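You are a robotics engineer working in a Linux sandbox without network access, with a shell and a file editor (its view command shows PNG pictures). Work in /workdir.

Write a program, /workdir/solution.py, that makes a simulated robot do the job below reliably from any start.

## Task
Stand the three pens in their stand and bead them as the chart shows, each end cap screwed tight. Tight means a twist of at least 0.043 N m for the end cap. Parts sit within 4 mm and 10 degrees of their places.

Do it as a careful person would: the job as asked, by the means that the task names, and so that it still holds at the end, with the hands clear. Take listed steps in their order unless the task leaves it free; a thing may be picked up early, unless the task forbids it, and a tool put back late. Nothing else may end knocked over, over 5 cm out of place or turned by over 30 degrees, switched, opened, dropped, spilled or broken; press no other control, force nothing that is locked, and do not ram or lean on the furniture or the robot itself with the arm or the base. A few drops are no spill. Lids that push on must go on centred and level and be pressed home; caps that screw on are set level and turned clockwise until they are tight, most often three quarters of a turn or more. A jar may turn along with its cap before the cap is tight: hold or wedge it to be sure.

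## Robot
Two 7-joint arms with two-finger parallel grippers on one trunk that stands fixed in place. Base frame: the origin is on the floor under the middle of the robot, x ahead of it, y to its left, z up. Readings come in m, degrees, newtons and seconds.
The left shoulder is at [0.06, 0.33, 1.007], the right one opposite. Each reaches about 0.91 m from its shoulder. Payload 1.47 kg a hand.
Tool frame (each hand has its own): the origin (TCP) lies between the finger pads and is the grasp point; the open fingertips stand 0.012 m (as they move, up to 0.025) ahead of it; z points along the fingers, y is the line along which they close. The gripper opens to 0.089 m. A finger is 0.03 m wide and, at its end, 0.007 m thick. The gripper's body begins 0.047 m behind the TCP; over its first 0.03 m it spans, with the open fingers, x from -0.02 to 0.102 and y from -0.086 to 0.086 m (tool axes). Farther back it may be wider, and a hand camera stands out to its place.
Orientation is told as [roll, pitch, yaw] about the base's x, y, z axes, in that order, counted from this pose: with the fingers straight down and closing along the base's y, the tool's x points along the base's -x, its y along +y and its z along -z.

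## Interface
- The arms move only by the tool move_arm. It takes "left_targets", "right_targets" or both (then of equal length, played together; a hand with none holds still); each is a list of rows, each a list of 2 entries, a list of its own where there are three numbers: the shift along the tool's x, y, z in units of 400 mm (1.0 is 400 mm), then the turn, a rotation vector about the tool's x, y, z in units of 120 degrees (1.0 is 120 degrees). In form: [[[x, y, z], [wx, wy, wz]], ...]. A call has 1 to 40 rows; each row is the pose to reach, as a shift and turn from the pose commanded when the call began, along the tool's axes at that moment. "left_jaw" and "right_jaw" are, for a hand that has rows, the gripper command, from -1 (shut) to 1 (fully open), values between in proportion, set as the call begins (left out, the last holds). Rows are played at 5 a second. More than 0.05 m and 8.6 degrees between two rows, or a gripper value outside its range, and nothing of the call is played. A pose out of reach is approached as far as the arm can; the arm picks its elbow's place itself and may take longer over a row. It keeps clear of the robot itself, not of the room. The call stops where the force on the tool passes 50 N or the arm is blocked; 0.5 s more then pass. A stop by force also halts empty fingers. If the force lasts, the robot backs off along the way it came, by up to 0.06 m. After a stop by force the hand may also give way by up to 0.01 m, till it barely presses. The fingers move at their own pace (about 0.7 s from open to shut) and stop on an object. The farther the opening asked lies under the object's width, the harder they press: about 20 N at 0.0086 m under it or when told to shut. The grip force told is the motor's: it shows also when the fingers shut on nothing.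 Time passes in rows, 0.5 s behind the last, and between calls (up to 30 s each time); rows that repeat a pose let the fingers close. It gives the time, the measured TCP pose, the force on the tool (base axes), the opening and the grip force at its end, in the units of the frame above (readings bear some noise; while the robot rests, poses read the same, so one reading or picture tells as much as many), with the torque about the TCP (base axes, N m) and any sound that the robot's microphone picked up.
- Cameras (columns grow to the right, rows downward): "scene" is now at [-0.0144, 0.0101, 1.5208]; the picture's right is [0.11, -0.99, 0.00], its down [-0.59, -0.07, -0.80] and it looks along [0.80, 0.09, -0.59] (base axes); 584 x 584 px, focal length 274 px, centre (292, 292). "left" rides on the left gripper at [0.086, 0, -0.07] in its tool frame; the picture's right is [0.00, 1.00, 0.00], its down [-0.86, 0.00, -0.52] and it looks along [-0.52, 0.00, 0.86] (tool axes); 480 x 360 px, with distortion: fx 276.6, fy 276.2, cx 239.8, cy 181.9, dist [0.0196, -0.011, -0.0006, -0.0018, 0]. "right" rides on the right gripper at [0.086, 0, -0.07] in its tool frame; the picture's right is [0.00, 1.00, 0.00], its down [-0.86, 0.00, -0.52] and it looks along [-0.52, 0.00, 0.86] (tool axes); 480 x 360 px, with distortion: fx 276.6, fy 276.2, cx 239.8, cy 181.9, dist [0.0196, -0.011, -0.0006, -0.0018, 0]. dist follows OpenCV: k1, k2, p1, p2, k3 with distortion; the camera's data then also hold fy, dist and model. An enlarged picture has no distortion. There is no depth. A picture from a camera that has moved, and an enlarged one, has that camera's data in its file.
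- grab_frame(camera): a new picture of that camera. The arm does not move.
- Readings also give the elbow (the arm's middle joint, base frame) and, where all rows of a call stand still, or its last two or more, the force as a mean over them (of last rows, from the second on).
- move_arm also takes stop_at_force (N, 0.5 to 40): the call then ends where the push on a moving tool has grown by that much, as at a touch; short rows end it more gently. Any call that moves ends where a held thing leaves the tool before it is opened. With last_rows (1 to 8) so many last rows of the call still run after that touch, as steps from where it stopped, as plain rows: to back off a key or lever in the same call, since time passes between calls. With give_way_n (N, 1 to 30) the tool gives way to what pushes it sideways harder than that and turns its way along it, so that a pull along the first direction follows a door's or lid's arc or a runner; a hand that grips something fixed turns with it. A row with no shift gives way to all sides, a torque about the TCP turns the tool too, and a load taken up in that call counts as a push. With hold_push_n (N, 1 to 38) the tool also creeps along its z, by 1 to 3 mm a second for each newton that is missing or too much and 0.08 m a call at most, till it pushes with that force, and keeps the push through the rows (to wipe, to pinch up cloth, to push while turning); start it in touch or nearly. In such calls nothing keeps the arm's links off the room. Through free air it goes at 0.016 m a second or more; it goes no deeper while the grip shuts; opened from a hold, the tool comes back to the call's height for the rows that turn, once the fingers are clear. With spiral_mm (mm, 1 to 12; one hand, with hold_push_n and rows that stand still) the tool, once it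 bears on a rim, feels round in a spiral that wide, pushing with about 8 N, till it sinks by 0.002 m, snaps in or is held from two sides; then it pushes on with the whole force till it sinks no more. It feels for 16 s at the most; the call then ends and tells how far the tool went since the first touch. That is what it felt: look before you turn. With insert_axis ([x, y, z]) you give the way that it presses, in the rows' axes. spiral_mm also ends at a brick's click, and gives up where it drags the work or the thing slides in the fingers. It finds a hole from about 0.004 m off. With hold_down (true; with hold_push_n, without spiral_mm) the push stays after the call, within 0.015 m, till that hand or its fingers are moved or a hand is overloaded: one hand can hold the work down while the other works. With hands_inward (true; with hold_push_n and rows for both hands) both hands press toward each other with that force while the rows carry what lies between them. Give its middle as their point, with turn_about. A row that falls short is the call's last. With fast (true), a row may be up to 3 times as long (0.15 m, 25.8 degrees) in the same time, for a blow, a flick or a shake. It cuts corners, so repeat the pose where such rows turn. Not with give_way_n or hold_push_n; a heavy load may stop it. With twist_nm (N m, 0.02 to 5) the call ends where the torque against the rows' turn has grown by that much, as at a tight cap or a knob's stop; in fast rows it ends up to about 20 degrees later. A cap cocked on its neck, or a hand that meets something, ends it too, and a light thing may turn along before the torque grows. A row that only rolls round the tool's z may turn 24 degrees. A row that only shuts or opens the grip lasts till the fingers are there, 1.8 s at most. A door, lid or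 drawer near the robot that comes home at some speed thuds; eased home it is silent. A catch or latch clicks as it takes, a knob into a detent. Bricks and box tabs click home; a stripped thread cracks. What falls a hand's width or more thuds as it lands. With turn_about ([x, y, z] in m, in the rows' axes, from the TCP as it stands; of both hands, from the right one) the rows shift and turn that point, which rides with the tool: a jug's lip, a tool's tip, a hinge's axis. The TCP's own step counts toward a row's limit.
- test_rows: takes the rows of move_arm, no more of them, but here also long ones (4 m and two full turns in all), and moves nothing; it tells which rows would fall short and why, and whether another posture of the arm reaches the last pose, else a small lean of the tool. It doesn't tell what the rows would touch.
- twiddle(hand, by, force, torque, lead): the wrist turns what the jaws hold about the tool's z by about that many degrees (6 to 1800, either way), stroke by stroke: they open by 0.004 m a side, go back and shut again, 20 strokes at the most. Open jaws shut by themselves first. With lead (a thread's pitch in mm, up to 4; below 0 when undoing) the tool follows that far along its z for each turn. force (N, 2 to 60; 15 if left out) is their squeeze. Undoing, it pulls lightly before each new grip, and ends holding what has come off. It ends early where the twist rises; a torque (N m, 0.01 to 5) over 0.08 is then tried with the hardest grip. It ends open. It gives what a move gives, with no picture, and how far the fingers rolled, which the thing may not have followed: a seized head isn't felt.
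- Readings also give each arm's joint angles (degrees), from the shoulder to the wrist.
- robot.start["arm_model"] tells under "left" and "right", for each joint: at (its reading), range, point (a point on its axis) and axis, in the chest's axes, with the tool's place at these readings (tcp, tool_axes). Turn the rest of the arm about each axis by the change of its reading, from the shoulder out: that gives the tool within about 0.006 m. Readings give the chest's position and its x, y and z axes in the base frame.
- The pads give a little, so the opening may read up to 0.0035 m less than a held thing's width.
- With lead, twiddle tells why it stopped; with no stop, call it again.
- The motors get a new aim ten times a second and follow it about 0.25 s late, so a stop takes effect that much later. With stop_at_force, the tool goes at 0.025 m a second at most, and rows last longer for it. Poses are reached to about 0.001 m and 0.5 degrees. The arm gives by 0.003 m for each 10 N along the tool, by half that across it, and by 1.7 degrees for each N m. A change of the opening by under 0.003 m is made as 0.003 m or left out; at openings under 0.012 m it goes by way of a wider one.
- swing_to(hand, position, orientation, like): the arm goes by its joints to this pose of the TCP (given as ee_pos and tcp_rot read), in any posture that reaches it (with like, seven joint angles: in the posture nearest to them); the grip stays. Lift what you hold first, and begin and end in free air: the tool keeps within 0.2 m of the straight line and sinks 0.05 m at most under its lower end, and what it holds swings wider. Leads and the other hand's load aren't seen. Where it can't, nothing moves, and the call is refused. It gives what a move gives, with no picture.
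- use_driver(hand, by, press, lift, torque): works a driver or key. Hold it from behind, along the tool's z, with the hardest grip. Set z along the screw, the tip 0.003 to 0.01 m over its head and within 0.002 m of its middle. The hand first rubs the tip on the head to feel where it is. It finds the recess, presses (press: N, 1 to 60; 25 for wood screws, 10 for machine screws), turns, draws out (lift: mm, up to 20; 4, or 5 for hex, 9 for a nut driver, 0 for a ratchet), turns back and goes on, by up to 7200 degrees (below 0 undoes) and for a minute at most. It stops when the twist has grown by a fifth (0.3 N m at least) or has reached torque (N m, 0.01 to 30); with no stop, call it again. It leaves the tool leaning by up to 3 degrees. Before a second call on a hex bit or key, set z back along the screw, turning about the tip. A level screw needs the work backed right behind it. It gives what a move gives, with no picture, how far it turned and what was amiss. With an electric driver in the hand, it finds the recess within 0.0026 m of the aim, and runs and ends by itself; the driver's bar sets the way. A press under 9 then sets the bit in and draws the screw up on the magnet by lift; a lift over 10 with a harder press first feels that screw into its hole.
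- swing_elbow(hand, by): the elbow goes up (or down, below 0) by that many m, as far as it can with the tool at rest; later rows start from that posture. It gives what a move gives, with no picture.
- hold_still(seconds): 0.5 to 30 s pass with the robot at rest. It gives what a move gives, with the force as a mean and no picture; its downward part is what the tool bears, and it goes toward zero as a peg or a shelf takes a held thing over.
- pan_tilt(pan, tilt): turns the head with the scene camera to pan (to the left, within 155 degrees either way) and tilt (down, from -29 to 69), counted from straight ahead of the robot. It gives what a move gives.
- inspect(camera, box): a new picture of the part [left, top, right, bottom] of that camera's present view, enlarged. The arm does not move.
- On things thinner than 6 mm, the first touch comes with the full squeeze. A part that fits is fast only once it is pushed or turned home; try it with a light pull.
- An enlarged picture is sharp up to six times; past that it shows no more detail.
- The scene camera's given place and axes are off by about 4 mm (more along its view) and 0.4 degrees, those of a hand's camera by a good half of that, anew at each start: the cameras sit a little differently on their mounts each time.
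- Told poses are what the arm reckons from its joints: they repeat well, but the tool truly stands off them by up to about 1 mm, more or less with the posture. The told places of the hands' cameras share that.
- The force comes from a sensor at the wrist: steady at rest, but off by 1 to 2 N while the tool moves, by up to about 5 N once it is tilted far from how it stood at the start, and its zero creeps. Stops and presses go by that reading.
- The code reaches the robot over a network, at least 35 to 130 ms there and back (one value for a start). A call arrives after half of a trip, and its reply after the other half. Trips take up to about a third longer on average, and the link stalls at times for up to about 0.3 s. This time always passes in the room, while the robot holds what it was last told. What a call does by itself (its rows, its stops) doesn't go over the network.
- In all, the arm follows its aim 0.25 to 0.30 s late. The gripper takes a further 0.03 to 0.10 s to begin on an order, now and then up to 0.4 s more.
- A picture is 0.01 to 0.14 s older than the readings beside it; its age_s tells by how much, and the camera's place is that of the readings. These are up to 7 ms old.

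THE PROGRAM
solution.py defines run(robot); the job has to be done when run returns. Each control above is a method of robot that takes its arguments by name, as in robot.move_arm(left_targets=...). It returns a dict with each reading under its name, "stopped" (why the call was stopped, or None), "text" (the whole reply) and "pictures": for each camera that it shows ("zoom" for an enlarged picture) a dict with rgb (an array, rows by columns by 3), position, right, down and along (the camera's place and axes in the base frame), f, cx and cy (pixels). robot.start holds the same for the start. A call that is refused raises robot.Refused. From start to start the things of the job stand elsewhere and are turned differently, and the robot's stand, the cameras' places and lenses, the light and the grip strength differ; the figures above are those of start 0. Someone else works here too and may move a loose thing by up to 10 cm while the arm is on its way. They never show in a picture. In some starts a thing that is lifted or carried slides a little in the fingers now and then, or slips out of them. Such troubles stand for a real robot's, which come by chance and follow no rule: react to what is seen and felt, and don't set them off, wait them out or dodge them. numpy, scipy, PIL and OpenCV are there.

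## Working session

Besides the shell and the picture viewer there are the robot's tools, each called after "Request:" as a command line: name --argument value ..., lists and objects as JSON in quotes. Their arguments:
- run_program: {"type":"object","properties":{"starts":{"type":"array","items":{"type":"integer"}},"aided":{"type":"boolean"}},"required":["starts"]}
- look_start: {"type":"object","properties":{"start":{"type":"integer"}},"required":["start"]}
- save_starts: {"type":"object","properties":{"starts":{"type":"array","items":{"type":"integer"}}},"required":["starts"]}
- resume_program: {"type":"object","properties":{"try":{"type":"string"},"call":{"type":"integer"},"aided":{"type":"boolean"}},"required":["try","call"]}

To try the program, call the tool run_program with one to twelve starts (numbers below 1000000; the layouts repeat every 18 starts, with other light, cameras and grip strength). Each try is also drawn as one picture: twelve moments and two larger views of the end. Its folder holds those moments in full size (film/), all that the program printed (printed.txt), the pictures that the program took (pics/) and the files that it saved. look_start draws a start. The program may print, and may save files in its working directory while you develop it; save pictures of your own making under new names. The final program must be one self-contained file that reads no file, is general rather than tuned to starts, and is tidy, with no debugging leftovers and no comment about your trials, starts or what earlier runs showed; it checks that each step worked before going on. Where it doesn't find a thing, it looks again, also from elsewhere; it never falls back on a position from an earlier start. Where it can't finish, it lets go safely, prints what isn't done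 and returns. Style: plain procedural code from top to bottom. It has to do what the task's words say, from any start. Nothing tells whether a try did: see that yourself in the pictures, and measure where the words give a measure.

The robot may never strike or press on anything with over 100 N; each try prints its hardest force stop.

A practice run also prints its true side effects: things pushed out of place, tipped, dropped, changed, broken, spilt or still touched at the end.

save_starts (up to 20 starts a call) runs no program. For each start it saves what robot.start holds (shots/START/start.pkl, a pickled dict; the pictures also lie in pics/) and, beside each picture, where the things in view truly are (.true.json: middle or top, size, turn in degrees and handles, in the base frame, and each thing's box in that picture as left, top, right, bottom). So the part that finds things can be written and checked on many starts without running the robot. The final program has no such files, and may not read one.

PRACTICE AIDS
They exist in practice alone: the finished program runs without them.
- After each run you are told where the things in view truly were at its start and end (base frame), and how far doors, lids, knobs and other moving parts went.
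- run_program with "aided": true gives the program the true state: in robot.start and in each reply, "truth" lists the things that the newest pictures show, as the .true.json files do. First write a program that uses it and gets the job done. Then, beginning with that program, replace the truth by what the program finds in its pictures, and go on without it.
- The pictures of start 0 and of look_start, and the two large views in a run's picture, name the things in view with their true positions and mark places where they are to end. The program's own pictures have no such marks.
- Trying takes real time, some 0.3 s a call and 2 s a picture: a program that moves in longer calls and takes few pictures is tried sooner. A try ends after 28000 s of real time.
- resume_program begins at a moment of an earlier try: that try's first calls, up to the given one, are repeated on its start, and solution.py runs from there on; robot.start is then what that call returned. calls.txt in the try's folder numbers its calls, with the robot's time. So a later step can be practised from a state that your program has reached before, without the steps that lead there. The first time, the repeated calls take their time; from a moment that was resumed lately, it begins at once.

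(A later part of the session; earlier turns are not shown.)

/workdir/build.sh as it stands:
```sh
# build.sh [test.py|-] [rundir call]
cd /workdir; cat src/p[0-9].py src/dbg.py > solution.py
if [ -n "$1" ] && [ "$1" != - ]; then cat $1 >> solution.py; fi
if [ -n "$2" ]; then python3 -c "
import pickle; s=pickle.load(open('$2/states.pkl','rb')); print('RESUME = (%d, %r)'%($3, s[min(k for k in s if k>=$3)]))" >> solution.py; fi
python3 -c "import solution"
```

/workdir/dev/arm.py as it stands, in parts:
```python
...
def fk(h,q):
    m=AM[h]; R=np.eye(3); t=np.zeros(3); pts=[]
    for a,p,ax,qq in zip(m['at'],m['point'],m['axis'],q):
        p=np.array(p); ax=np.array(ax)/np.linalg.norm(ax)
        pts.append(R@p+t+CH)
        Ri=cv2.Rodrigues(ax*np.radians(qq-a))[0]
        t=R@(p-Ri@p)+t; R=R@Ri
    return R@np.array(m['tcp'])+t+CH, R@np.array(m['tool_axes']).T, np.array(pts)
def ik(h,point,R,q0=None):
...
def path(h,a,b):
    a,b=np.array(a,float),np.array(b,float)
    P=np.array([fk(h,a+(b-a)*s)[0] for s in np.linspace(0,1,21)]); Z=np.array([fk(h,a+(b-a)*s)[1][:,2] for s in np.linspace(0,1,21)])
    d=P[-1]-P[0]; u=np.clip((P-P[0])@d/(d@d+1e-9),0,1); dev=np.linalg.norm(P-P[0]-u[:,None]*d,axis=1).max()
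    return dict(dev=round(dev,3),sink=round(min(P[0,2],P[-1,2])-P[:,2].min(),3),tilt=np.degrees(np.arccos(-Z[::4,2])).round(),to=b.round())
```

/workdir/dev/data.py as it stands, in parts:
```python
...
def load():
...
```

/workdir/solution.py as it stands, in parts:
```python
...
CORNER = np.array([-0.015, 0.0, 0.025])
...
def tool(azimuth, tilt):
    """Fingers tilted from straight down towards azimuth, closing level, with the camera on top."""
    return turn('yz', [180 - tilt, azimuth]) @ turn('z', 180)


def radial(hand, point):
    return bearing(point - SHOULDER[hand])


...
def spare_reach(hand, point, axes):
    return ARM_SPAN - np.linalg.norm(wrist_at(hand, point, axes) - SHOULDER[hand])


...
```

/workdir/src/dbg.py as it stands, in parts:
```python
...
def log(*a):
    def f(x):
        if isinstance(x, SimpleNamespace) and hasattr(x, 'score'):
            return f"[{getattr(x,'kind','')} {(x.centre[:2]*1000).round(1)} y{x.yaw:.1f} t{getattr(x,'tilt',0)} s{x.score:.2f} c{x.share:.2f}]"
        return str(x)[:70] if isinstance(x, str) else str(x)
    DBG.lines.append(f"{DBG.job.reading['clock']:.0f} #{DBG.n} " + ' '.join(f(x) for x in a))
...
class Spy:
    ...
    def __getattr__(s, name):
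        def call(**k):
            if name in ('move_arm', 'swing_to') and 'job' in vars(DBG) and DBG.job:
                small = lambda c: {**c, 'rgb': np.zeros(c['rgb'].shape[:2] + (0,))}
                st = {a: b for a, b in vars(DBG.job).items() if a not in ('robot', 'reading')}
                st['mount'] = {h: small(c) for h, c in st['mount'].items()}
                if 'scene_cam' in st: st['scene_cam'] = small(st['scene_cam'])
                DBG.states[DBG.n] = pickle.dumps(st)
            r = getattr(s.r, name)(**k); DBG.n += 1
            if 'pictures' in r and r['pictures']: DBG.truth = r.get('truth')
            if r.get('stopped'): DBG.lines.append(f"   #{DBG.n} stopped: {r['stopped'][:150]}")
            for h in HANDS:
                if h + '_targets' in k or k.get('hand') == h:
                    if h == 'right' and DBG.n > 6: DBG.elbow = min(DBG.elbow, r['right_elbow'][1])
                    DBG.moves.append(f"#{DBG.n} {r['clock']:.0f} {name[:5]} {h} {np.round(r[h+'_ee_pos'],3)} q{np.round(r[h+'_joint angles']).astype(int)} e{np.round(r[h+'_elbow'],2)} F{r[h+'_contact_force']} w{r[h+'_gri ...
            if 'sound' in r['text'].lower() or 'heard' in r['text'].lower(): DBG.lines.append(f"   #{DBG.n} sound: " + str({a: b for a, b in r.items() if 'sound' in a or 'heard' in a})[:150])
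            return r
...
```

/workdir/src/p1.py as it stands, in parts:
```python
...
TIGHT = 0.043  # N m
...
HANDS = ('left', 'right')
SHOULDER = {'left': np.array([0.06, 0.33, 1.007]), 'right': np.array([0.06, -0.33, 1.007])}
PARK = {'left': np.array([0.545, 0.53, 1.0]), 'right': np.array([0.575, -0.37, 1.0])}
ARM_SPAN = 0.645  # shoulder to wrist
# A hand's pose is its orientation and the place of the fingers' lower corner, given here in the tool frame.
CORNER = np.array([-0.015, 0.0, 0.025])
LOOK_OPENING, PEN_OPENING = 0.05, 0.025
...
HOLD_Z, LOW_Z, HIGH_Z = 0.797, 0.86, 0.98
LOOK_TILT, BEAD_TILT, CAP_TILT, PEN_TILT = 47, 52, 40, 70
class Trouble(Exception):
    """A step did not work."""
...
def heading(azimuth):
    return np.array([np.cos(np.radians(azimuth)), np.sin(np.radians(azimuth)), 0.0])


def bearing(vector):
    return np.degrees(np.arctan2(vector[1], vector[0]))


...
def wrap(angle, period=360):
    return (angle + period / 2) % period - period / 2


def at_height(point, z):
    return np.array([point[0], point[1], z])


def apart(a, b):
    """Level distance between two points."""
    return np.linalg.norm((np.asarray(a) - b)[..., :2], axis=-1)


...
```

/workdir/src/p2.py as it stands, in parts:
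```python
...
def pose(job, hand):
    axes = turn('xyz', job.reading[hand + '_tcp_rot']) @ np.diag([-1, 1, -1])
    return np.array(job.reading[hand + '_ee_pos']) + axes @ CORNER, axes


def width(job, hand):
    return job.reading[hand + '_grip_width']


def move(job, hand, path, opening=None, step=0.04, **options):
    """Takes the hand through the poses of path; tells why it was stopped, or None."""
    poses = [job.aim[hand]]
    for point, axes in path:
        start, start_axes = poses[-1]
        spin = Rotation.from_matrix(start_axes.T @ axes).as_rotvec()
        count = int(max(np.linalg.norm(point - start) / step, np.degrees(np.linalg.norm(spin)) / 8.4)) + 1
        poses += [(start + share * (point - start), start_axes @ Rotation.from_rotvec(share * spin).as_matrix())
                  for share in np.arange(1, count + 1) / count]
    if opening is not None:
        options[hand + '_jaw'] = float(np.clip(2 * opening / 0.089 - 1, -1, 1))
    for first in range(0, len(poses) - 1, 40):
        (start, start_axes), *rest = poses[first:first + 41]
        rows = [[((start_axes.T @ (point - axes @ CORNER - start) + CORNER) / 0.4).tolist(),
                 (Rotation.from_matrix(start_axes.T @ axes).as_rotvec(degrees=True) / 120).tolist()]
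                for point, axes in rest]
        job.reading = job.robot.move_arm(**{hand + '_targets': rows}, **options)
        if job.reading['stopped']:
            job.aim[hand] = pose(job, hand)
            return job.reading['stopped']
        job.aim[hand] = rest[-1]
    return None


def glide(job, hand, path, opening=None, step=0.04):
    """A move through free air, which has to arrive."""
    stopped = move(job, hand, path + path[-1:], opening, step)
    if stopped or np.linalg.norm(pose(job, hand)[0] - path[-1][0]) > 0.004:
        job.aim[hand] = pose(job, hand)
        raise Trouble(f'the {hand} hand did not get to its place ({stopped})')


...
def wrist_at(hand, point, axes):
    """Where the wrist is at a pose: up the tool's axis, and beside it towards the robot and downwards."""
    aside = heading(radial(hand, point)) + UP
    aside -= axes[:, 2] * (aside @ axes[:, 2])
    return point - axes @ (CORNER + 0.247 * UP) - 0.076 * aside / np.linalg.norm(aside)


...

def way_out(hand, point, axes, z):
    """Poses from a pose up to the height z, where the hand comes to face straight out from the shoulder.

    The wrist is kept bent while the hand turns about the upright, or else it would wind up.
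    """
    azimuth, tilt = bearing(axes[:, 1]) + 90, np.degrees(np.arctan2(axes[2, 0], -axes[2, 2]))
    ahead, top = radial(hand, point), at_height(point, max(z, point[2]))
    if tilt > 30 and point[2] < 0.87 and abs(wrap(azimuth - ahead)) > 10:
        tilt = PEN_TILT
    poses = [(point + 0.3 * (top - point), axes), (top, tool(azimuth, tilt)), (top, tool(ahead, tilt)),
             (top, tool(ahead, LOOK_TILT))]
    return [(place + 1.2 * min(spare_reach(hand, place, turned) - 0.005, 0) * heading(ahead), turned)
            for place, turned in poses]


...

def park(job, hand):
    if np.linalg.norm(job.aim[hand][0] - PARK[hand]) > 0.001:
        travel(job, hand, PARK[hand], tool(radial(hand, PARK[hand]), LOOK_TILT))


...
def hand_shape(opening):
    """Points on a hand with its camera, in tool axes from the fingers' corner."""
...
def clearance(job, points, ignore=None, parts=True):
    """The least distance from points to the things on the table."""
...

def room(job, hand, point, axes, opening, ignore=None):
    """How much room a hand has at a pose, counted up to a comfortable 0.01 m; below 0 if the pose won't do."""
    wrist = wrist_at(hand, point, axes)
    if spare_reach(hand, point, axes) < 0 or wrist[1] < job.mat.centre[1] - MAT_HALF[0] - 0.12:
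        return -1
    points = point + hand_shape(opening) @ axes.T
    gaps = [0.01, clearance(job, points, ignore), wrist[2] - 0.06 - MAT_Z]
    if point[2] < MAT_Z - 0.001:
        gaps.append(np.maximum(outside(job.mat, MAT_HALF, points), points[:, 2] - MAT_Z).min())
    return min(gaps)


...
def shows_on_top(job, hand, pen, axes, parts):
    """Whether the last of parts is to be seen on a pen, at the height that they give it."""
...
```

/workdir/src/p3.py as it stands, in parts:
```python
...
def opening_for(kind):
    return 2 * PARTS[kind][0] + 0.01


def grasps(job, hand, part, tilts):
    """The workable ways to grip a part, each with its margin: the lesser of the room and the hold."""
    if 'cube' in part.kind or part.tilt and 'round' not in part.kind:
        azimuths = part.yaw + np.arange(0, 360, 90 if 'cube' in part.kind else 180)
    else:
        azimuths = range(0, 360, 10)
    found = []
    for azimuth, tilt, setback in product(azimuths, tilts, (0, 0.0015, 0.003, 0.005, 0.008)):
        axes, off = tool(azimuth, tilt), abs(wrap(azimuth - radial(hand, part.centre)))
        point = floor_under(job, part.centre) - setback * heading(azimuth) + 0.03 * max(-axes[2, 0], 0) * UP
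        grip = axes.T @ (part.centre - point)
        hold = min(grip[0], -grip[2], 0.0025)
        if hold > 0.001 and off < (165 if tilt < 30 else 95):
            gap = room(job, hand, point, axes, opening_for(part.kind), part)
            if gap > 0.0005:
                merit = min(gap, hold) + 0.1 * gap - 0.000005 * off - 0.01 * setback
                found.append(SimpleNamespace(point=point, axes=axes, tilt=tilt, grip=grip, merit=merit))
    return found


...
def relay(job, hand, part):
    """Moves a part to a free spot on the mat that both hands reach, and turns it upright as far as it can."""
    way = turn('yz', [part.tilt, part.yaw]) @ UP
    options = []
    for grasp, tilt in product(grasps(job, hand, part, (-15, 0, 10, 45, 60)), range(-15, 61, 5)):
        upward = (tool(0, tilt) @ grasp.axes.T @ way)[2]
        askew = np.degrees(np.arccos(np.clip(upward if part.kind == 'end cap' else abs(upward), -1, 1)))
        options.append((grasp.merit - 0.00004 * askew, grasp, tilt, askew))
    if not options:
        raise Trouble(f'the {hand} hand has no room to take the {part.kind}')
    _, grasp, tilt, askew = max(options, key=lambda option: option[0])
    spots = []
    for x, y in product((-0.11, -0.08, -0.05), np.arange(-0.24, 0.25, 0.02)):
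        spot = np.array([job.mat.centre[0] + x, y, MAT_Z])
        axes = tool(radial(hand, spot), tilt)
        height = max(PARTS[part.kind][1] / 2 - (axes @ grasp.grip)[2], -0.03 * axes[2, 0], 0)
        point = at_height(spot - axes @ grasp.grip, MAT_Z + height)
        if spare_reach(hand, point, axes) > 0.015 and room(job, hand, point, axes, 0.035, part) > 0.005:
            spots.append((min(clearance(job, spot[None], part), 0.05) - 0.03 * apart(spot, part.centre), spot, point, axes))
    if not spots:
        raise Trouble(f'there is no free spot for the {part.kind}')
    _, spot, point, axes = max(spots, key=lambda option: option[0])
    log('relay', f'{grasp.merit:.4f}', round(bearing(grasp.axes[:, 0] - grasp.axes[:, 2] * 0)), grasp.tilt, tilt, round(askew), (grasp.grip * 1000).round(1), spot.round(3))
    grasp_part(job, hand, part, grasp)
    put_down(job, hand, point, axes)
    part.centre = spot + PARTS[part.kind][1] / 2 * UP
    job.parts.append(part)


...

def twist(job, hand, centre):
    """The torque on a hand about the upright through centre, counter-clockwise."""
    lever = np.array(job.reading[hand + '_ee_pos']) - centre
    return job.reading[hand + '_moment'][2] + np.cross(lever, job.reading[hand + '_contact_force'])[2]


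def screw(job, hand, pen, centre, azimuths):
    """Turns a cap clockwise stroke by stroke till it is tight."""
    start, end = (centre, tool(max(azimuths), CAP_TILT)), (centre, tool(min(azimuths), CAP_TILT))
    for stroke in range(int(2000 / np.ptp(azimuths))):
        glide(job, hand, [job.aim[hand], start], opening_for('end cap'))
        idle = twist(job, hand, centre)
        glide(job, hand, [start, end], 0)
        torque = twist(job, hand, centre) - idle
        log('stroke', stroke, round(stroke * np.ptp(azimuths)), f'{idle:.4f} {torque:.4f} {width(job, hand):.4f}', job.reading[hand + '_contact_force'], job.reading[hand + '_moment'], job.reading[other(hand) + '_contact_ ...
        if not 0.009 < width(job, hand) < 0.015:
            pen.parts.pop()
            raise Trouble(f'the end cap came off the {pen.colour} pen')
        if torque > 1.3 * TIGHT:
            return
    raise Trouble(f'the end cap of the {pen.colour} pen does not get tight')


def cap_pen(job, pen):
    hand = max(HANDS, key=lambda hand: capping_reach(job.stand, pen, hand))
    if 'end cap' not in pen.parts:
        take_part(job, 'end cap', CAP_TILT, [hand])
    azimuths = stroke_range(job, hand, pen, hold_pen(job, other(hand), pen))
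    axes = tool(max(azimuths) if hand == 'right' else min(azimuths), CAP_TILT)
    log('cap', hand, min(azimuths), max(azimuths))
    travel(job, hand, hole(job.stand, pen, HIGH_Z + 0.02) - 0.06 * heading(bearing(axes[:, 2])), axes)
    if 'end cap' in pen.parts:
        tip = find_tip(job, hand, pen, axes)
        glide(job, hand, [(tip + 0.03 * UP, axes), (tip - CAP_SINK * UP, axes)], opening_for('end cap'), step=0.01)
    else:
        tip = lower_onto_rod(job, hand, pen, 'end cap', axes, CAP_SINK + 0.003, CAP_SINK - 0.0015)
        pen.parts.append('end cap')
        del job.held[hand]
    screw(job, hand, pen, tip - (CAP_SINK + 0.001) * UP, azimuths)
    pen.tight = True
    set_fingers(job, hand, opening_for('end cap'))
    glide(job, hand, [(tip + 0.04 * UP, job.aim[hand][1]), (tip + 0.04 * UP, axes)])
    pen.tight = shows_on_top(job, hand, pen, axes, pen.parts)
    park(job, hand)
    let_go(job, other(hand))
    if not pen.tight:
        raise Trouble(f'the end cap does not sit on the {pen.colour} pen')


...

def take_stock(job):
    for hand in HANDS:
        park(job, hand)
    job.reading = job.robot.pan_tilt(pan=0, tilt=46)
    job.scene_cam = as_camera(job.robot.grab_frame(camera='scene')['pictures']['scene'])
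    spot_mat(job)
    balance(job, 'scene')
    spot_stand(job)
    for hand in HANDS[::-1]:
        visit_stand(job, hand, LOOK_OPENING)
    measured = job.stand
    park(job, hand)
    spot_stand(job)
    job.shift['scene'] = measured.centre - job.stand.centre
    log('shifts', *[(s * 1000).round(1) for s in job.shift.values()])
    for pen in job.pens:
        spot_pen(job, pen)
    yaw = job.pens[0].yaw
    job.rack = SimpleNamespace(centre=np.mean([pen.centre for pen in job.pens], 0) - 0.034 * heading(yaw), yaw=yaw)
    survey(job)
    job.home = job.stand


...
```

```bash
cd /workdir; sh build.sh; cat > dev/t_post.py <<'E'
from arm import *
import time
from solution import spare_reach
np.set_printoptions(suppress=True,linewidth=160)
def posture(h,point,axes,like,W):
    def err(q):
        P,R,_=fk(h,q)
        return np.r_[P+R@CORNER-point,0.3*cv2.Rodrigues(R@axes.T)[0][:,0],W*(q-like)]
    rg=np.array(AM[h]['range'])
    s=least_squares(err,like,bounds=(rg[:,0]+3,rg[:,1]-3),x_scale=10,ftol=1e-4)
    return s.x,np.linalg.norm(s.fun[:6]),s.nfev
h='right'
for W in (np.array([0,0,1,0,.5,0,0])*2e-5,):
  for p,t in (([.62,-.25,.86],52),([.71,-.11,.86],52),([.71,-.11,.98],52),([.80,-.16,.86],52),([.80,-.16,.75],52),([.68,-.18,.86],-15),([.6,-.18,.86],10),([.8,.09,.907],40)):
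    print(p,t)
    for off in (-150,-90,-50,-20,0,20,35,50,70,90,150):
        if abs(off)>90 and t>20: continue
        p=np.array(p); A=tool(radial(h,p)+off,t); sp=spare_reach(h,p,A)
        if sp<-0.01: continue
        t0=time.time(); q,e,n=posture(h,p,A,np.array([radial(h,p),30,0,100,0,57-t,-0*off]),W)
        print('  ',off,q.round(),f'{e*1000:.1f}',n,f'{sp:.3f}',fk(h,q)[2][3].round(2),f'{time.time()-t0:.2f}')
E
cd dev; python3 t_post.py
```

```text
[0.62, -0.25, 0.86] 52
   -90 [ 32.  36.  -6.  91. -46.  79. 128.] 0.0 122 0.087 [ 0.24 -0.22  1.21] 0.13
   -50 [ 92.  50. -76. 130.  -5.  15.  78.] 0.0 14 0.235 [ 0.1  -0.1   1.19] 0.01
   -20 [ 30.  20.  -4. 135.  58. -34. -26.] 0.0 62 0.313 [ 0.19 -0.26  1.26] 0.06
   0 [  6.  15.   2. 145.   1. -33.  -1.] 0.0 22 0.330 [ 0.19 -0.31  1.28] 0.02
   20 [-52.  26.  48. 141. -34. -24.  -6.] 0.0 34 0.313 [ 0.19 -0.43  1.26] 0.03
   35 [-74.  48.  71. 136. -33.  -4. -33.] 0.0 17 0.280 [ 0.17 -0.54  1.19] 0.02
   50 [-75.  49.  76. 130.   6.  15. -79.] 0.0 21 0.235 [ 0.17 -0.54  1.19] 0.02
   70 [ -15.   24.    6.  109.   59.   62. -125.] 0.0 92 0.163 [ 0.22 -0.37  1.25] 0.11
   90 [ -57.   57.   65.   93.    1.   65. -101.] 0.0 21 0.087 [ 0.24 -0.52  1.15] 0.02
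[0.71, -0.11, 0.86] 52
   -50 [ 37.  34.  -9.  96. -67.  43. 111.] 0.0 104 0.122 [ 0.23 -0.21  1.22] 0.13
   -20 [ 63.  41. -40. 114.  34. -12.   5.] 0.0 26 0.195 [ 0.19 -0.15  1.2 ] 0.03
   0 [ 18.  30.   1. 119.   1. -21.  -2.] 0.0 15 0.210 [ 0.24 -0.27  1.23] 0.01
   20 [-26.  41.  40. 114. -34. -12.  -5.] 0.0 28 0.195 [ 0.27 -0.4   1.2 ] 0.03
   35 [-32.  44.  55. 109.  35.   7. -86.] 0.0 37 0.165 [ 0.27 -0.41  1.2 ] 0.04
   50 [   1.   34.    9.   96.   67.   43. -110.] 0.0 121 0.122 [ 0.27 -0.32  1.22] 0.13
   70 [  -6.   46.   14.   77.   48.   63. -110.] 0.0 110 0.052 [ 0.31 -0.34  1.17] 0.12
[0.71, -0.11, 0.98] 52
   -50 [ 35.  25.  -6.  92. -59.  51.  96.] 0.0 79 0.112 [ 0.2  -0.24  1.25] 0.09
   -20 [ 67.  24. -53. 113. -25.   4.  51.] 0.0 17 0.185 [ 0.16 -0.21  1.26] 0.01
   0 [ 19.  16.  -0. 117.   1.  -5.  -1.] 0.0 22 0.201 [ 0.18 -0.29  1.27] 0.02
   20 [-27.  23.  50. 112.  32.   5. -57.] 0.0 21 0.185 [ 0.21 -0.36  1.26] 0.02
   35 [-39.  32.  61. 106.  24.  18. -66.] 0.0 17 0.155 [ 0.23 -0.4   1.24] 0.02
   50 [  1.  25.   7.  92.  58.  50. -96.] 0.0 113 0.112 [ 0.23 -0.32  1.25] 0.12
   70 [  -5.   39.   12.   71.   47.   72. -100.] 0.0 93 0.042 [ 0.28 -0.34  1.2 ] 0.09
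[0.8, -0.16, 0.86] 52
   -50 [ 30.  48. -12.  74. -56.  44.  99.] 0.0 102 0.052 [ 0.28 -0.21  1.16] 0.10
   -20 [ 47.  49. -40.  97.   3.  -4.  35.] 0.0 14 0.122 [ 0.25 -0.17  1.17] 0.01
   0 [ 13.  41.   0. 100.   0. -13.  -0.] 0.0 10 0.137 [ 0.28 -0.28  1.2 ] 0.01
   20 [-21.  49.  40.  97.  -1.  -4. -36.] 0.0 19 0.122 [ 0.3  -0.39  1.17] 0.02
   35 [-14.  46.  30.  87.  49.  19. -89.] 0.0 48 0.093 [ 0.3  -0.36  1.18] 0.05
   50 [-10.  49.  21.  75.  48.  41. -96.] 0.0 88 0.052 [ 0.31 -0.36  1.16] 0.09
[0.8, -0.16, 0.75] 52
   -50 [ 34.  61. -20.  71. -54.  36. 106.] 0.0 100 0.039 [ 0.3  -0.19  1.11] 0.10
   -20 [ 45.  64. -34.  91.  26. -12.  19.] 0.0 19 0.106 [ 0.28 -0.15  1.1 ] 0.02
   0 [ 13.  56.   0.  95.   0. -22.  -0.] 0.0 16 0.119 [ 0.32 -0.27  1.13] 0.01
   20 [-19.  64.  34.  91. -26. -12. -19.] 0.0 19 0.106 [ 0.34 -0.39  1.1 ] 0.02
   35 [-26.  67.  48.  87.  15.   5. -77.] 0.0 32 0.078 [ 0.33 -0.42  1.09] 0.03
   50 [ -10.   62.   22.   72.   51.   35. -105.] 0.0 83 0.039 [ 0.34 -0.36  1.1 ] 0.09
[0.68, -0.18, 0.86] -15
   -150 [ 10.  25.   1. 102.  12.  41. 139.] 0.0 52 0.143 [ 0.23 -0.3   1.25] 0.05
   -90 [ 9. 39. -4. 76. 19. 68. 75.] 0.0 45 0.061 [ 0.28 -0.3   1.2 ] 0.04
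   -50 [ 9. 55. -1. 48. 11. 88. 43.] 0.0 25 0.008 [ 0.33 -0.29  1.13] 0.02
   35 [ 18.  65.  -1.  29.  -7.  99. -32.] 0.0 22 -0.005 [ 0.33 -0.24  1.08] 0.02
   50 [ 19.  55.  -0.  48. -10.  88. -43.] 0.0 25 0.008 [ 0.32 -0.24  1.13] 0.02
   70 [ 16.  46.   6.  63. -18.  78. -58.] 0.0 23 0.032 [ 0.3  -0.25  1.17] 0.02
   90 [ 20.  39.   0.  76. -16.  67. -76.] 0.0 48 0.061 [ 0.27 -0.25  1.2 ] 0.04
   150 [   5.   26.   13.  101.  -21.   42. -133.] 0.0 83 0.143 [ 0.23 -0.3   1.25] 0.08
[0.6, -0.18, 0.86] 10
   -150 [ 18.  27.  -1.  93.  -5.  69. 153.] 0.0 120 0.113 [ 0.23 -0.28  1.25] 0.12
   -90 [ 39.  24. -24. 102.  -1.  56.  92.] 0.0 300 0.142 [ 0.2  -0.25  1.26] 0.38
   -50 [ 26.  19. -10. 108.  -6.  47.  56.] 0.0 36 0.166 [ 0.19 -0.27  1.27] 0.03
   -20 [ 21.  18.  -6. 111.  -3.  42.  23.] 0.0 24 0.176 [ 0.19 -0.28  1.27] 0.02
   0 [ 17.  17.  -2. 111.   1.  41.  -1.] 0.0 20 0.179 [ 0.19 -0.29  1.27] 0.01
   20 [ 10.  18.   5. 111.   3.  42. -23.] 0.0 19 0.176 [ 0.2  -0.3   1.27] 0.02
   35 [  2.  19.  13. 110.   3.  44. -38.] 0.0 26 0.172 [ 0.2  -0.31  1.27] 0.02
   50 [ -0.  20.  15. 108.   4.  47. -54.] 0.0 36 0.166 [ 0.21 -0.32  1.27] 0.03
   70 [-22.  25.  40. 105.  -8.  52. -66.] 0.0 16 0.155 [ 0.22 -0.36  1.25] 0.01
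   90 [ 12.  22.   1. 102.  11.  57. -99.] 0.0 58 0.142 [ 0.21 -0.3   1.26] 0.06
   150 [  14.   27.    1.   93.    5.   69. -153.] 0.0 108 0.113 [ 0.23 -0.29  1.25] 0.11
[0.8, 0.09, 0.907] 40
   -20 [ 37.  65. -12.  39.  -9.  40.  30.] 0.0 23 0.001 [ 0.3  -0.17  1.08] 0.02
   0 [30. 60. -0. 48.  0. 32. -0.] 0.0 12 0.012 [ 0.3  -0.19  1.11] 0.01
   20 [ 24.  65.   9.  39.  12.  41. -31.] 0.0 23 0.001 [ 0.32 -0.21  1.08] 0.02
```

```bash
cd /workdir; cat > dev/t_post.py <<'E'
from arm import *
import time
from solution import spare_reach
np.set_printoptions(suppress=True,linewidth=160)
def solve(h,point,axes,seed,W):
    def err(q):
        P,R,_=fk(h,q)
        return np.r_[P+R@CORNER-point,0.3*cv2.Rodrigues(R@axes.T)[0][:,0],W*q,1e-5*(q-seed)]
    rg=np.array(AM[h]['range'])
    s=least_squares(err,seed,method='lm',ftol=1e-4)
    return s.x,np.linalg.norm(s.fun[:6]),s.nfev
h='right'
for W in (np.array([0,0,1,0,.3,0,0])*4e-5,):
  for p,t in (([.62,-.25,.86],52),([.71,-.11,.86],52),([.71,-.11,.98],52),([.76,-.16,.86],52),([.82,-.16,.86],52),([.70,-.16,.86],40),([.6,-.18,.86],10)):
    print(p,t); p=np.array(p)
    q=np.array([radial(h,p),30,0,100,0,10,0])
    for off in range(0,91,15):
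        A=tool(radial(h,p)+off,t); sp=spare_reach(h,p,A)
        if sp<0: continue
        t0=time.time(); q,e,n=solve(h,p,A,q,W)
        print('  ',off,q.round().astype(int),f'{e*1000:.1f}',n,f'{sp:.3f}',fk(h,q)[2][3][1].round(2),f'{time.time()-t0:.2f}')
E
cd dev; python3 t_post.py; python3 - <<'E'
import json,glob
print(sorted(round([t for t in json.load(open(glob.glob(f'/workdir/shots/{s}/pics/*scene.true.json')[0]))['things'] if 'board' in t['name']][0]['centre'][1],2) for s in range(18)))
E
```

```text
[0.62, -0.25, 0.86] 52
   0 [  8  15   0 145   0 -33   0] 0.0 8 0.330 -0.31 0.01
   15 [ -9  18   2 139 -45 -34  19] 0.0 5 0.320 -0.35 0.01
   30 [-14  26  -1 124 -81 -40  40] 0.0 6 0.293 -0.37 0.01
   45 [ -13   35   -4  106 -102  -52   51] 0.0 6 0.251 -0.38 0.01
   60 [ -12   46   -7   85 -114  -65   56] 0.0 5 0.200 -0.39 0.01
   75 [ -10   61   -9   59 -120  -81   61] 0.0 5 0.144 -0.39 0.01
   90 [  -4   80  -39   26  -95 -103   63] 18.7 43 0.087 -0.39 0.05
[0.71, -0.11, 0.86] 52
   0 [ 19  30   0 119   0 -21   0] 0.0 13 0.210 -0.27 0.01
   15 [ -3  35  11 109 -61 -20  37] 0.0 6 0.201 -0.33 0.01
   30 [   5   45   -6   84 -100  -40   72] 0.0 19 0.176 -0.31 0.02
   45 [   4   61   -9   55 -112  -58   82] 0.0 6 0.137 -0.32 0.01
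   60 [  6  78 -33  26 -94 -78  84] 25.6 36 0.088 -0.33 0.04
   75 [  7  79 -37  26 -91 -85  74] 65.7 10 0.033 -0.33 0.01
[0.71, -0.11, 0.98] 52
   0 [ 19  16   0 117   0  -5   0] 0.0 13 0.201 -0.29 0.01
   15 [ 16  16   5 109  65  10 -74] 0.0 7 0.192 -0.29 0.01
   30 [ 12  18   2 104  67  28 -87] 0.0 10 0.167 -0.3 0.01
   45 [  7  22   2  96  62  46 -95] 0.0 8 0.128 -0.31 0.01
   60 [   3   31    2   83   56   63 -100] 0.0 8 0.079 -0.32 0.01
   75 [   0   43    3   62   51   81 -102] 0.0 5 0.024 -0.33 0.01
[0.76, -0.16, 0.86] 52
   0 [ 14  35   0 111   0 -17   0] 0.0 12 0.176 -0.28 0.01
   15 [-18  41  28 106 -37 -12   7] 0.0 18 0.167 -0.38 0.02
   30 [-36  52  54 104  -8   2 -45] 0.0 13 0.143 -0.44 0.01
   45 [  -5   39   13   90   65   37 -105] 0.0 42 0.105 -0.34 0.04
   60 [  -2   46    5   77   59   57 -107] 0.0 8 0.056 -0.34 0.01
   75 [  -4   58    4   54   51   76 -107] 0.0 6 0.001 -0.34 0.01
[0.82, -0.16, 0.86] 52
   0 [ 13  44   0  94   0 -10   0] 0.0 8 0.117 -0.28 0.01
   15 [-14  49  31  93  -7  -5 -22] 0.0 12 0.109 -0.36 0.01
   30 [  0  45  13  82  64  21 -91] 0.0 35 0.085 -0.32 0.04
   45 [  1  50   5  71  61  42 -96] 0.0 8 0.048 -0.32 0.01
   60 [ -2  61   4  51  53  62 -97] 0.0 6 0.000 -0.33 0.01
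[0.7, -0.16, 0.86] 40
   0 [ 15  25   0 118   0  -2   0] 0.0 13 0.204 -0.29 0.01
   15 [  8  25  11 112  49   6 -61] 0.0 22 0.197 -0.3 0.02
   30 [  9  26   5 107  58  22 -83] 0.0 6 0.176 -0.3 0.01
   45 [  6  29   3 101  55  37 -93] 0.0 8 0.145 -0.31 0.01
   60 [   3   34    3   92   49   51 -101] 0.0 8 0.105 -0.32 0.01
   75 [   1   41    3   79   43   66 -107] 0.0 8 0.061 -0.32 0.01
   90 [   0   51    3   60   37   81 -113] 0.0 8 0.014 -0.33 0.01
[0.6, -0.18, 0.86] 10
   0 [ 16  17   0 111   0  41   0] 0.0 11 0.179 -0.29 0.01
   15 [ 15  18   1 111   4  42 -18] 0.0 8 0.177 -0.29 0.01
   30 [ 14  18   1 110   7  44 -36] 0.0 11 0.174 -0.3 0.01
   45 [ 13  19   1 109  10  46 -53] 0.0 9 0.168 -0.3 0.01
   60 [ 13  20   1 107  11  50 -69] 0.0 8 0.160 -0.3 0.01
   75 [ 13  21   1 104  12  53 -84] 0.0 8 0.152 -0.3 0.01
   90 [ 12  22   1 102  12  57 -99] 0.0 6 0.142 -0.3 0.01Traceback (most recent call last):
  File "<stdin>", line 2, in <module>
  File "<stdin>", line 2, in <genexpr>
IndexError: list index out of range
```

```bash
cd /workdir; python3 - <<'E'
import json,glob
print([round([t for t in json.load(open(glob.glob(f'/workdir/shots/{s}/pics/*scene.true.json')[0]))['things'] if 'rest' in t['name'] or t['name']=='pink pen'][0]['centre'][1]-0.28,2) for s in range(18)])
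E
python3 - <<'E'
import re
p='/workdir/src/p2.py'; s=open(p).read()
a=s.index('def move(job'); b=s.index('    if opening is not None:')
s=s[:a]+'''def steps(path, step):
    """The poses of path with others between them, near enough to each other to be rows."""
    poses = path[:1]
    for point, axes in path[1:]:
        start, start_axes = poses[-1]
        spin = Rotation.from_matrix(start_axes.T @ axes).as_rotvec()
        count = int(max(np.linalg.norm(point - start) / step, np.degrees(np.linalg.norm(spin)) / 8.4)) + 1
        poses += [(start + share * (point - start), start_axes @ Rotation.from_rotvec(share * spin).as_matrix())
                  for share in np.arange(1, count + 1) / count]
    return poses


def move(job, hand, path, opening=None, step=0.04, **options):
    """Takes the hand through the poses of path; tells why it was stopped, or None."""
    poses = steps([job.aim[hand]] + path, step)
'''+s[b:]
a=s.index('def way_out('); b=s.index('def park(')
s=s[:a]+'''def aspect(axes):
    """Azimuth and tilt of a hand's orientation."""
    return bearing(axes[:, 1]) + 90, np.degrees(np.arctan2(axes[2, 0], -axes[2, 2]))


def facing_out(hand, point):
    """The pose in which a hand travels: it faces straight out from the shoulder."""
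    return point, tool(radial(hand, point), LOOK_TILT)


def way_out(hand, point, axes, z):
    """Poses from a pose up to the height z, where the hand turns till it faces out; all drawn in to be in reach."""
    ahead, top = radial(hand, point), at_height(point, max(z, point[2]))
    poses = [(point + 0.3 * (top - point), axes), (top, axes), (top, tool(ahead, aspect(axes)[1])),
             facing_out(hand, top)]
    return [(place + 1.2 * min(spare_reach(hand, place, turned) - 0.005, 0) * heading(ahead), turned)
            for place, turned in poses]


def arc(hand, start, end):
    """The poses that a hand passes when it swings from one point to another."""
    ends = [(radial(hand, point), apart(point, SHOULDER[hand]), point[2]) for point in (start, end)]
    return [facing_out(hand, at_height(SHOULDER[hand] + radius * heading(azimuth), z))
            for azimuth, radius, z in np.linspace(*ends, 12)]


def swing(job, hand, point):
    """Goes by the joints to face out at point, with the elbow up and the wrist unwound."""
    point, axes = facing_out(hand, point)
    wrist = wrist_at(hand, point, axes) - SHOULDER[hand]
    span = np.linalg.norm(wrist)
    lift = np.degrees(np.arcsin(wrist[2] / span) + np.arccos((UPPER ** 2 + span ** 2 - LOWER ** 2) / (2 * UPPER * span)))
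    bend = np.degrees(np.arccos((span ** 2 - UPPER ** 2 - LOWER ** 2) / (2 * UPPER * LOWER)))
    shoulder, elbow = 80 - lift, 23 + bend
    like = [radial(hand, point) * (-1 if hand == 'left' else 1), shoulder, 0, elbow, 0,
            180 - LOOK_TILT - shoulder - elbow, 0]
    angles = Rotation.from_matrix(axes @ np.diag([-1, 1, -1])).as_euler('xyz', degrees=True)
    try:
        job.reading = job.robot.swing_to(hand=hand, position=(point - axes @ CORNER).tolist(),
                                         orientation=angles.tolist(), like=like)
    except job.robot.Refused:
        log('swing refused')
        glide(job, hand, [(point, axes)])
    job.aim[hand] = pose(job, hand) if job.reading['stopped'] else (point, axes)
    if job.reading['stopped']:
        raise Trouble(f'the {hand} arm was stopped in a swing')


def travel(job, hand, point, axes, opening=None):
    """Goes up, across and down to a pose; above the pens where the lower way isn't clear."""
    ways = []
    for end in (job.aim[hand], (point, axes)):
        low = way_out(hand, *end, LOW_Z)
        ways.append(low if is_clear(job, steps(low[1:], 0.02), 0.02) else way_out(hand, *end, HIGH_Z))
    out, back = ways
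    corners = [out[-1][0], back[-1][0]]
    if not is_clear(job, arc(hand, *corners), 0.03):
        corners[1:1] = [way_out(hand, *facing_out(hand, corner), HIGH_Z)[-1][0] for corner in corners]
    if move(job, hand, out if hand in job.held else out[:2]):
        raise Trouble(f'the {hand} hand was stopped on its way up')
    for corner in corners:
        if not np.allclose(corner, job.aim[hand][0]) or not np.allclose(facing_out(hand, corner)[1], job.aim[hand][1]):
            swing(job, hand, corner)
    glide(job, hand, back[-2::-1] + [(point, axes)], opening)


'''+s[b:]
s=s.replace("travel(job, hand, PARK[hand], tool(radial(hand, PARK[hand]), LOOK_TILT))","travel(job, hand, *facing_out(hand, PARK[hand]))")
a=s.index('def room('); b=s.index('    points = point + hand_shape(opening)')
s=s[:a]+'''def is_clear(job, poses, margin):
    return job.home is None or all(clearance(job, point + hand_shape(LOOK_OPENING) @ axes.T) > margin
                                   for point, axes in poses)


def elbow_y(hand, point, axes):
    """How far to the right the elbow comes at a pose: it swings out as the hand turns to the left."""
    azimuth, tilt = aspect(axes)
    ahead = radial(hand, point)
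    swivel = np.clip(wrap(azimuth - ahead), 0, 38) * (0.006 if tilt > 45 else 0.0025)
    return SHOULDER[hand][1] + 0.23 * heading(ahead)[1] - swivel


def room(job, hand, point, axes, opening, ignore=None):
    """How much room a hand has at a pose, counted up to a comfortable 0.01 m; below 0 if the pose won't do."""
    wrist = wrist_at(hand, point, axes)
    if spare_reach(hand, point, axes) < 0 or min(wrist[1], elbow_y(hand, point, axes)) < job.mat.centre[1] - SIDE_ROOM:
        return -1
'''+s[b:]
open(p,'w').write(s)
p='/workdir/src/p1.py'; s=open(p).read()
s=s.replace("ARM_SPAN = 0.645  # shoulder to wrist\n","UPPER, LOWER, ARM_SPAN = 0.298, 0.351, 0.645  # shoulder to elbow, elbow to wrist, and the most that both give\nSIDE_ROOM = 0.52  # the arms' joints keep within this of the mat's middle, clear of the wall\n")
open(p,'w').write(s)
p='/workdir/src/p3.py'; s=open(p).read()
a=s.index('def twist(job'); b=s.index('def cap_pen(')
s=s[:a]+'''def screw(job, hand, pen, centre, azimuths):
    """Turns a cap clockwise stroke by stroke, till the twist ends the strokes before and after two firm ones."""
    start, end = (centre, tool(max(azimuths), CAP_TILT)), (centre, tool(min(azimuths), CAP_TILT))
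    limits = TIGHT * np.array([1.25, 1.25, 2, 2, 1.25, 1.25])
    stage, turned = 0, []
    for _ in range(int(3000 / np.ptp(azimuths))):
        glide(job, hand, [job.aim[hand], start], opening_for('end cap'))
        job.aim[hand] = pose(job, hand)
        move(job, hand, [start, start], 0)
        if not 0.009 < width(job, hand) < 0.015:
            pen.parts.pop()
            raise Trouble(f'the end cap came off the {pen.colour} pen')
        stopped = move(job, hand, [end], twist_nm=limits[stage])
        turned.append(round(wrap(max(azimuths) - aspect(pose(job, hand)[1])[0])))
        stage = stage + 1 if stopped or limits[stage] > limits[0] else 0
        if stage == len(limits):
            log('screwed', sum(turned), turned, job.reading[hand + '_grip_force'])
            return
    log('screwed NOT', sum(turned), turned, job.reading[hand + '_grip_force'])
    raise Trouble(f'the end cap of the {pen.colour} pen does not get tight')


'''+s[b:]
s=s.replace("pen.tight = shows_on_top(job, hand, pen, axes, pen.parts)","pen.tight = bool(shows_on_top(job, hand, pen, axes, pen.parts))")
s=s.replace('''def take_stock(job):
    for hand in HANDS:
        park(job, hand)''','''def take_stock(job):
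    for hand in HANDS:
        swing(job, hand, PARK[hand])''')
s=s.replace("off < (165 if tilt < 30 else 95)","off < (165 if tilt < 30 else 65)").replace("grasps(job, hand, part, (-15, 0, 10, 45, 60))","grasps(job, hand, part, (-15, 0, 10, 25, 40, 60))")
open(p,'w').write(s)
E
sed -i "/DBG.lines.append(f\"   #{DBG.n} stopped/s/if r.get('stopped'):/if r.get('stopped') and 'as was asked' not in r['stopped'] and 'amount asked' not in r['stopped']:/" src/dbg.py
sh build.sh; cd dev; python3 - <<'E'
from arm import *
import solution as S
for h,p in (('right',[.62,-.25,.86]),('left',[.7,.1,.98]),('left',[.545,.53,1.0])):
    p=np.array(p); point,axes=S.facing_out(h,p)
    class R:
        Refused=KeyError
        def swing_to(s,**k): print(np.round(k['like']), ik(h,point,axes).round()); return {'stopped':None}
    S.swing(S.SimpleNamespace(robot=R(),aim={}),h,p)
E
```

```text
[0.08, -0.07, -0.02, 0.03, 0.02, 0.03, -0.07, -0.07, -0.02, -0.07, 0.03, -0.02, 0.03, 0.03, -0.02, -0.02, 0.03, 0.03]
[  8.  13.   0. 144.   0. -23.   0.] [  8.  12.  -0. 143.  -0. -23.   0.]
[ 20.  15.   0. 115.   0.   4.   0.] [ 20.  15.  -0. 114.  -0.   4.   0.]
[-22. -15.   0. 146.   0.   2.   0.] [-22. -15.   0. 146.  -0.   3.   0.]
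```

```bash
cd /workdir; python3 - <<'E'
p='/workdir/src/p2.py'; s=open(p).read()
a=s.index("    corners = [out[-1][0], back[-1][0]]"); b=s.index("    glide(job, hand, back[-2::-1]")
s=s[:a]+'''    corners = [out[-1][0], back[-1][0]]
    if not is_clear(job, arc(hand, *corners), 0.03):
        corners[1:1] = [way_out(hand, *facing_out(hand, corner), HIGH_Z)[-1][0] for corner in corners]
    if not all(map(np.allclose, job.aim[hand], out[-1])) and move(job, hand, out):
        raise Trouble(f'the {hand} hand was stopped on its way up')
    for corner in corners[1:]:
        if not np.allclose(corner, job.aim[hand][0]):
            swing(job, hand, corner)
'''+s[b:]
open(p,'w').write(s)
E
sh build.sh
```

```text
(no output)
```

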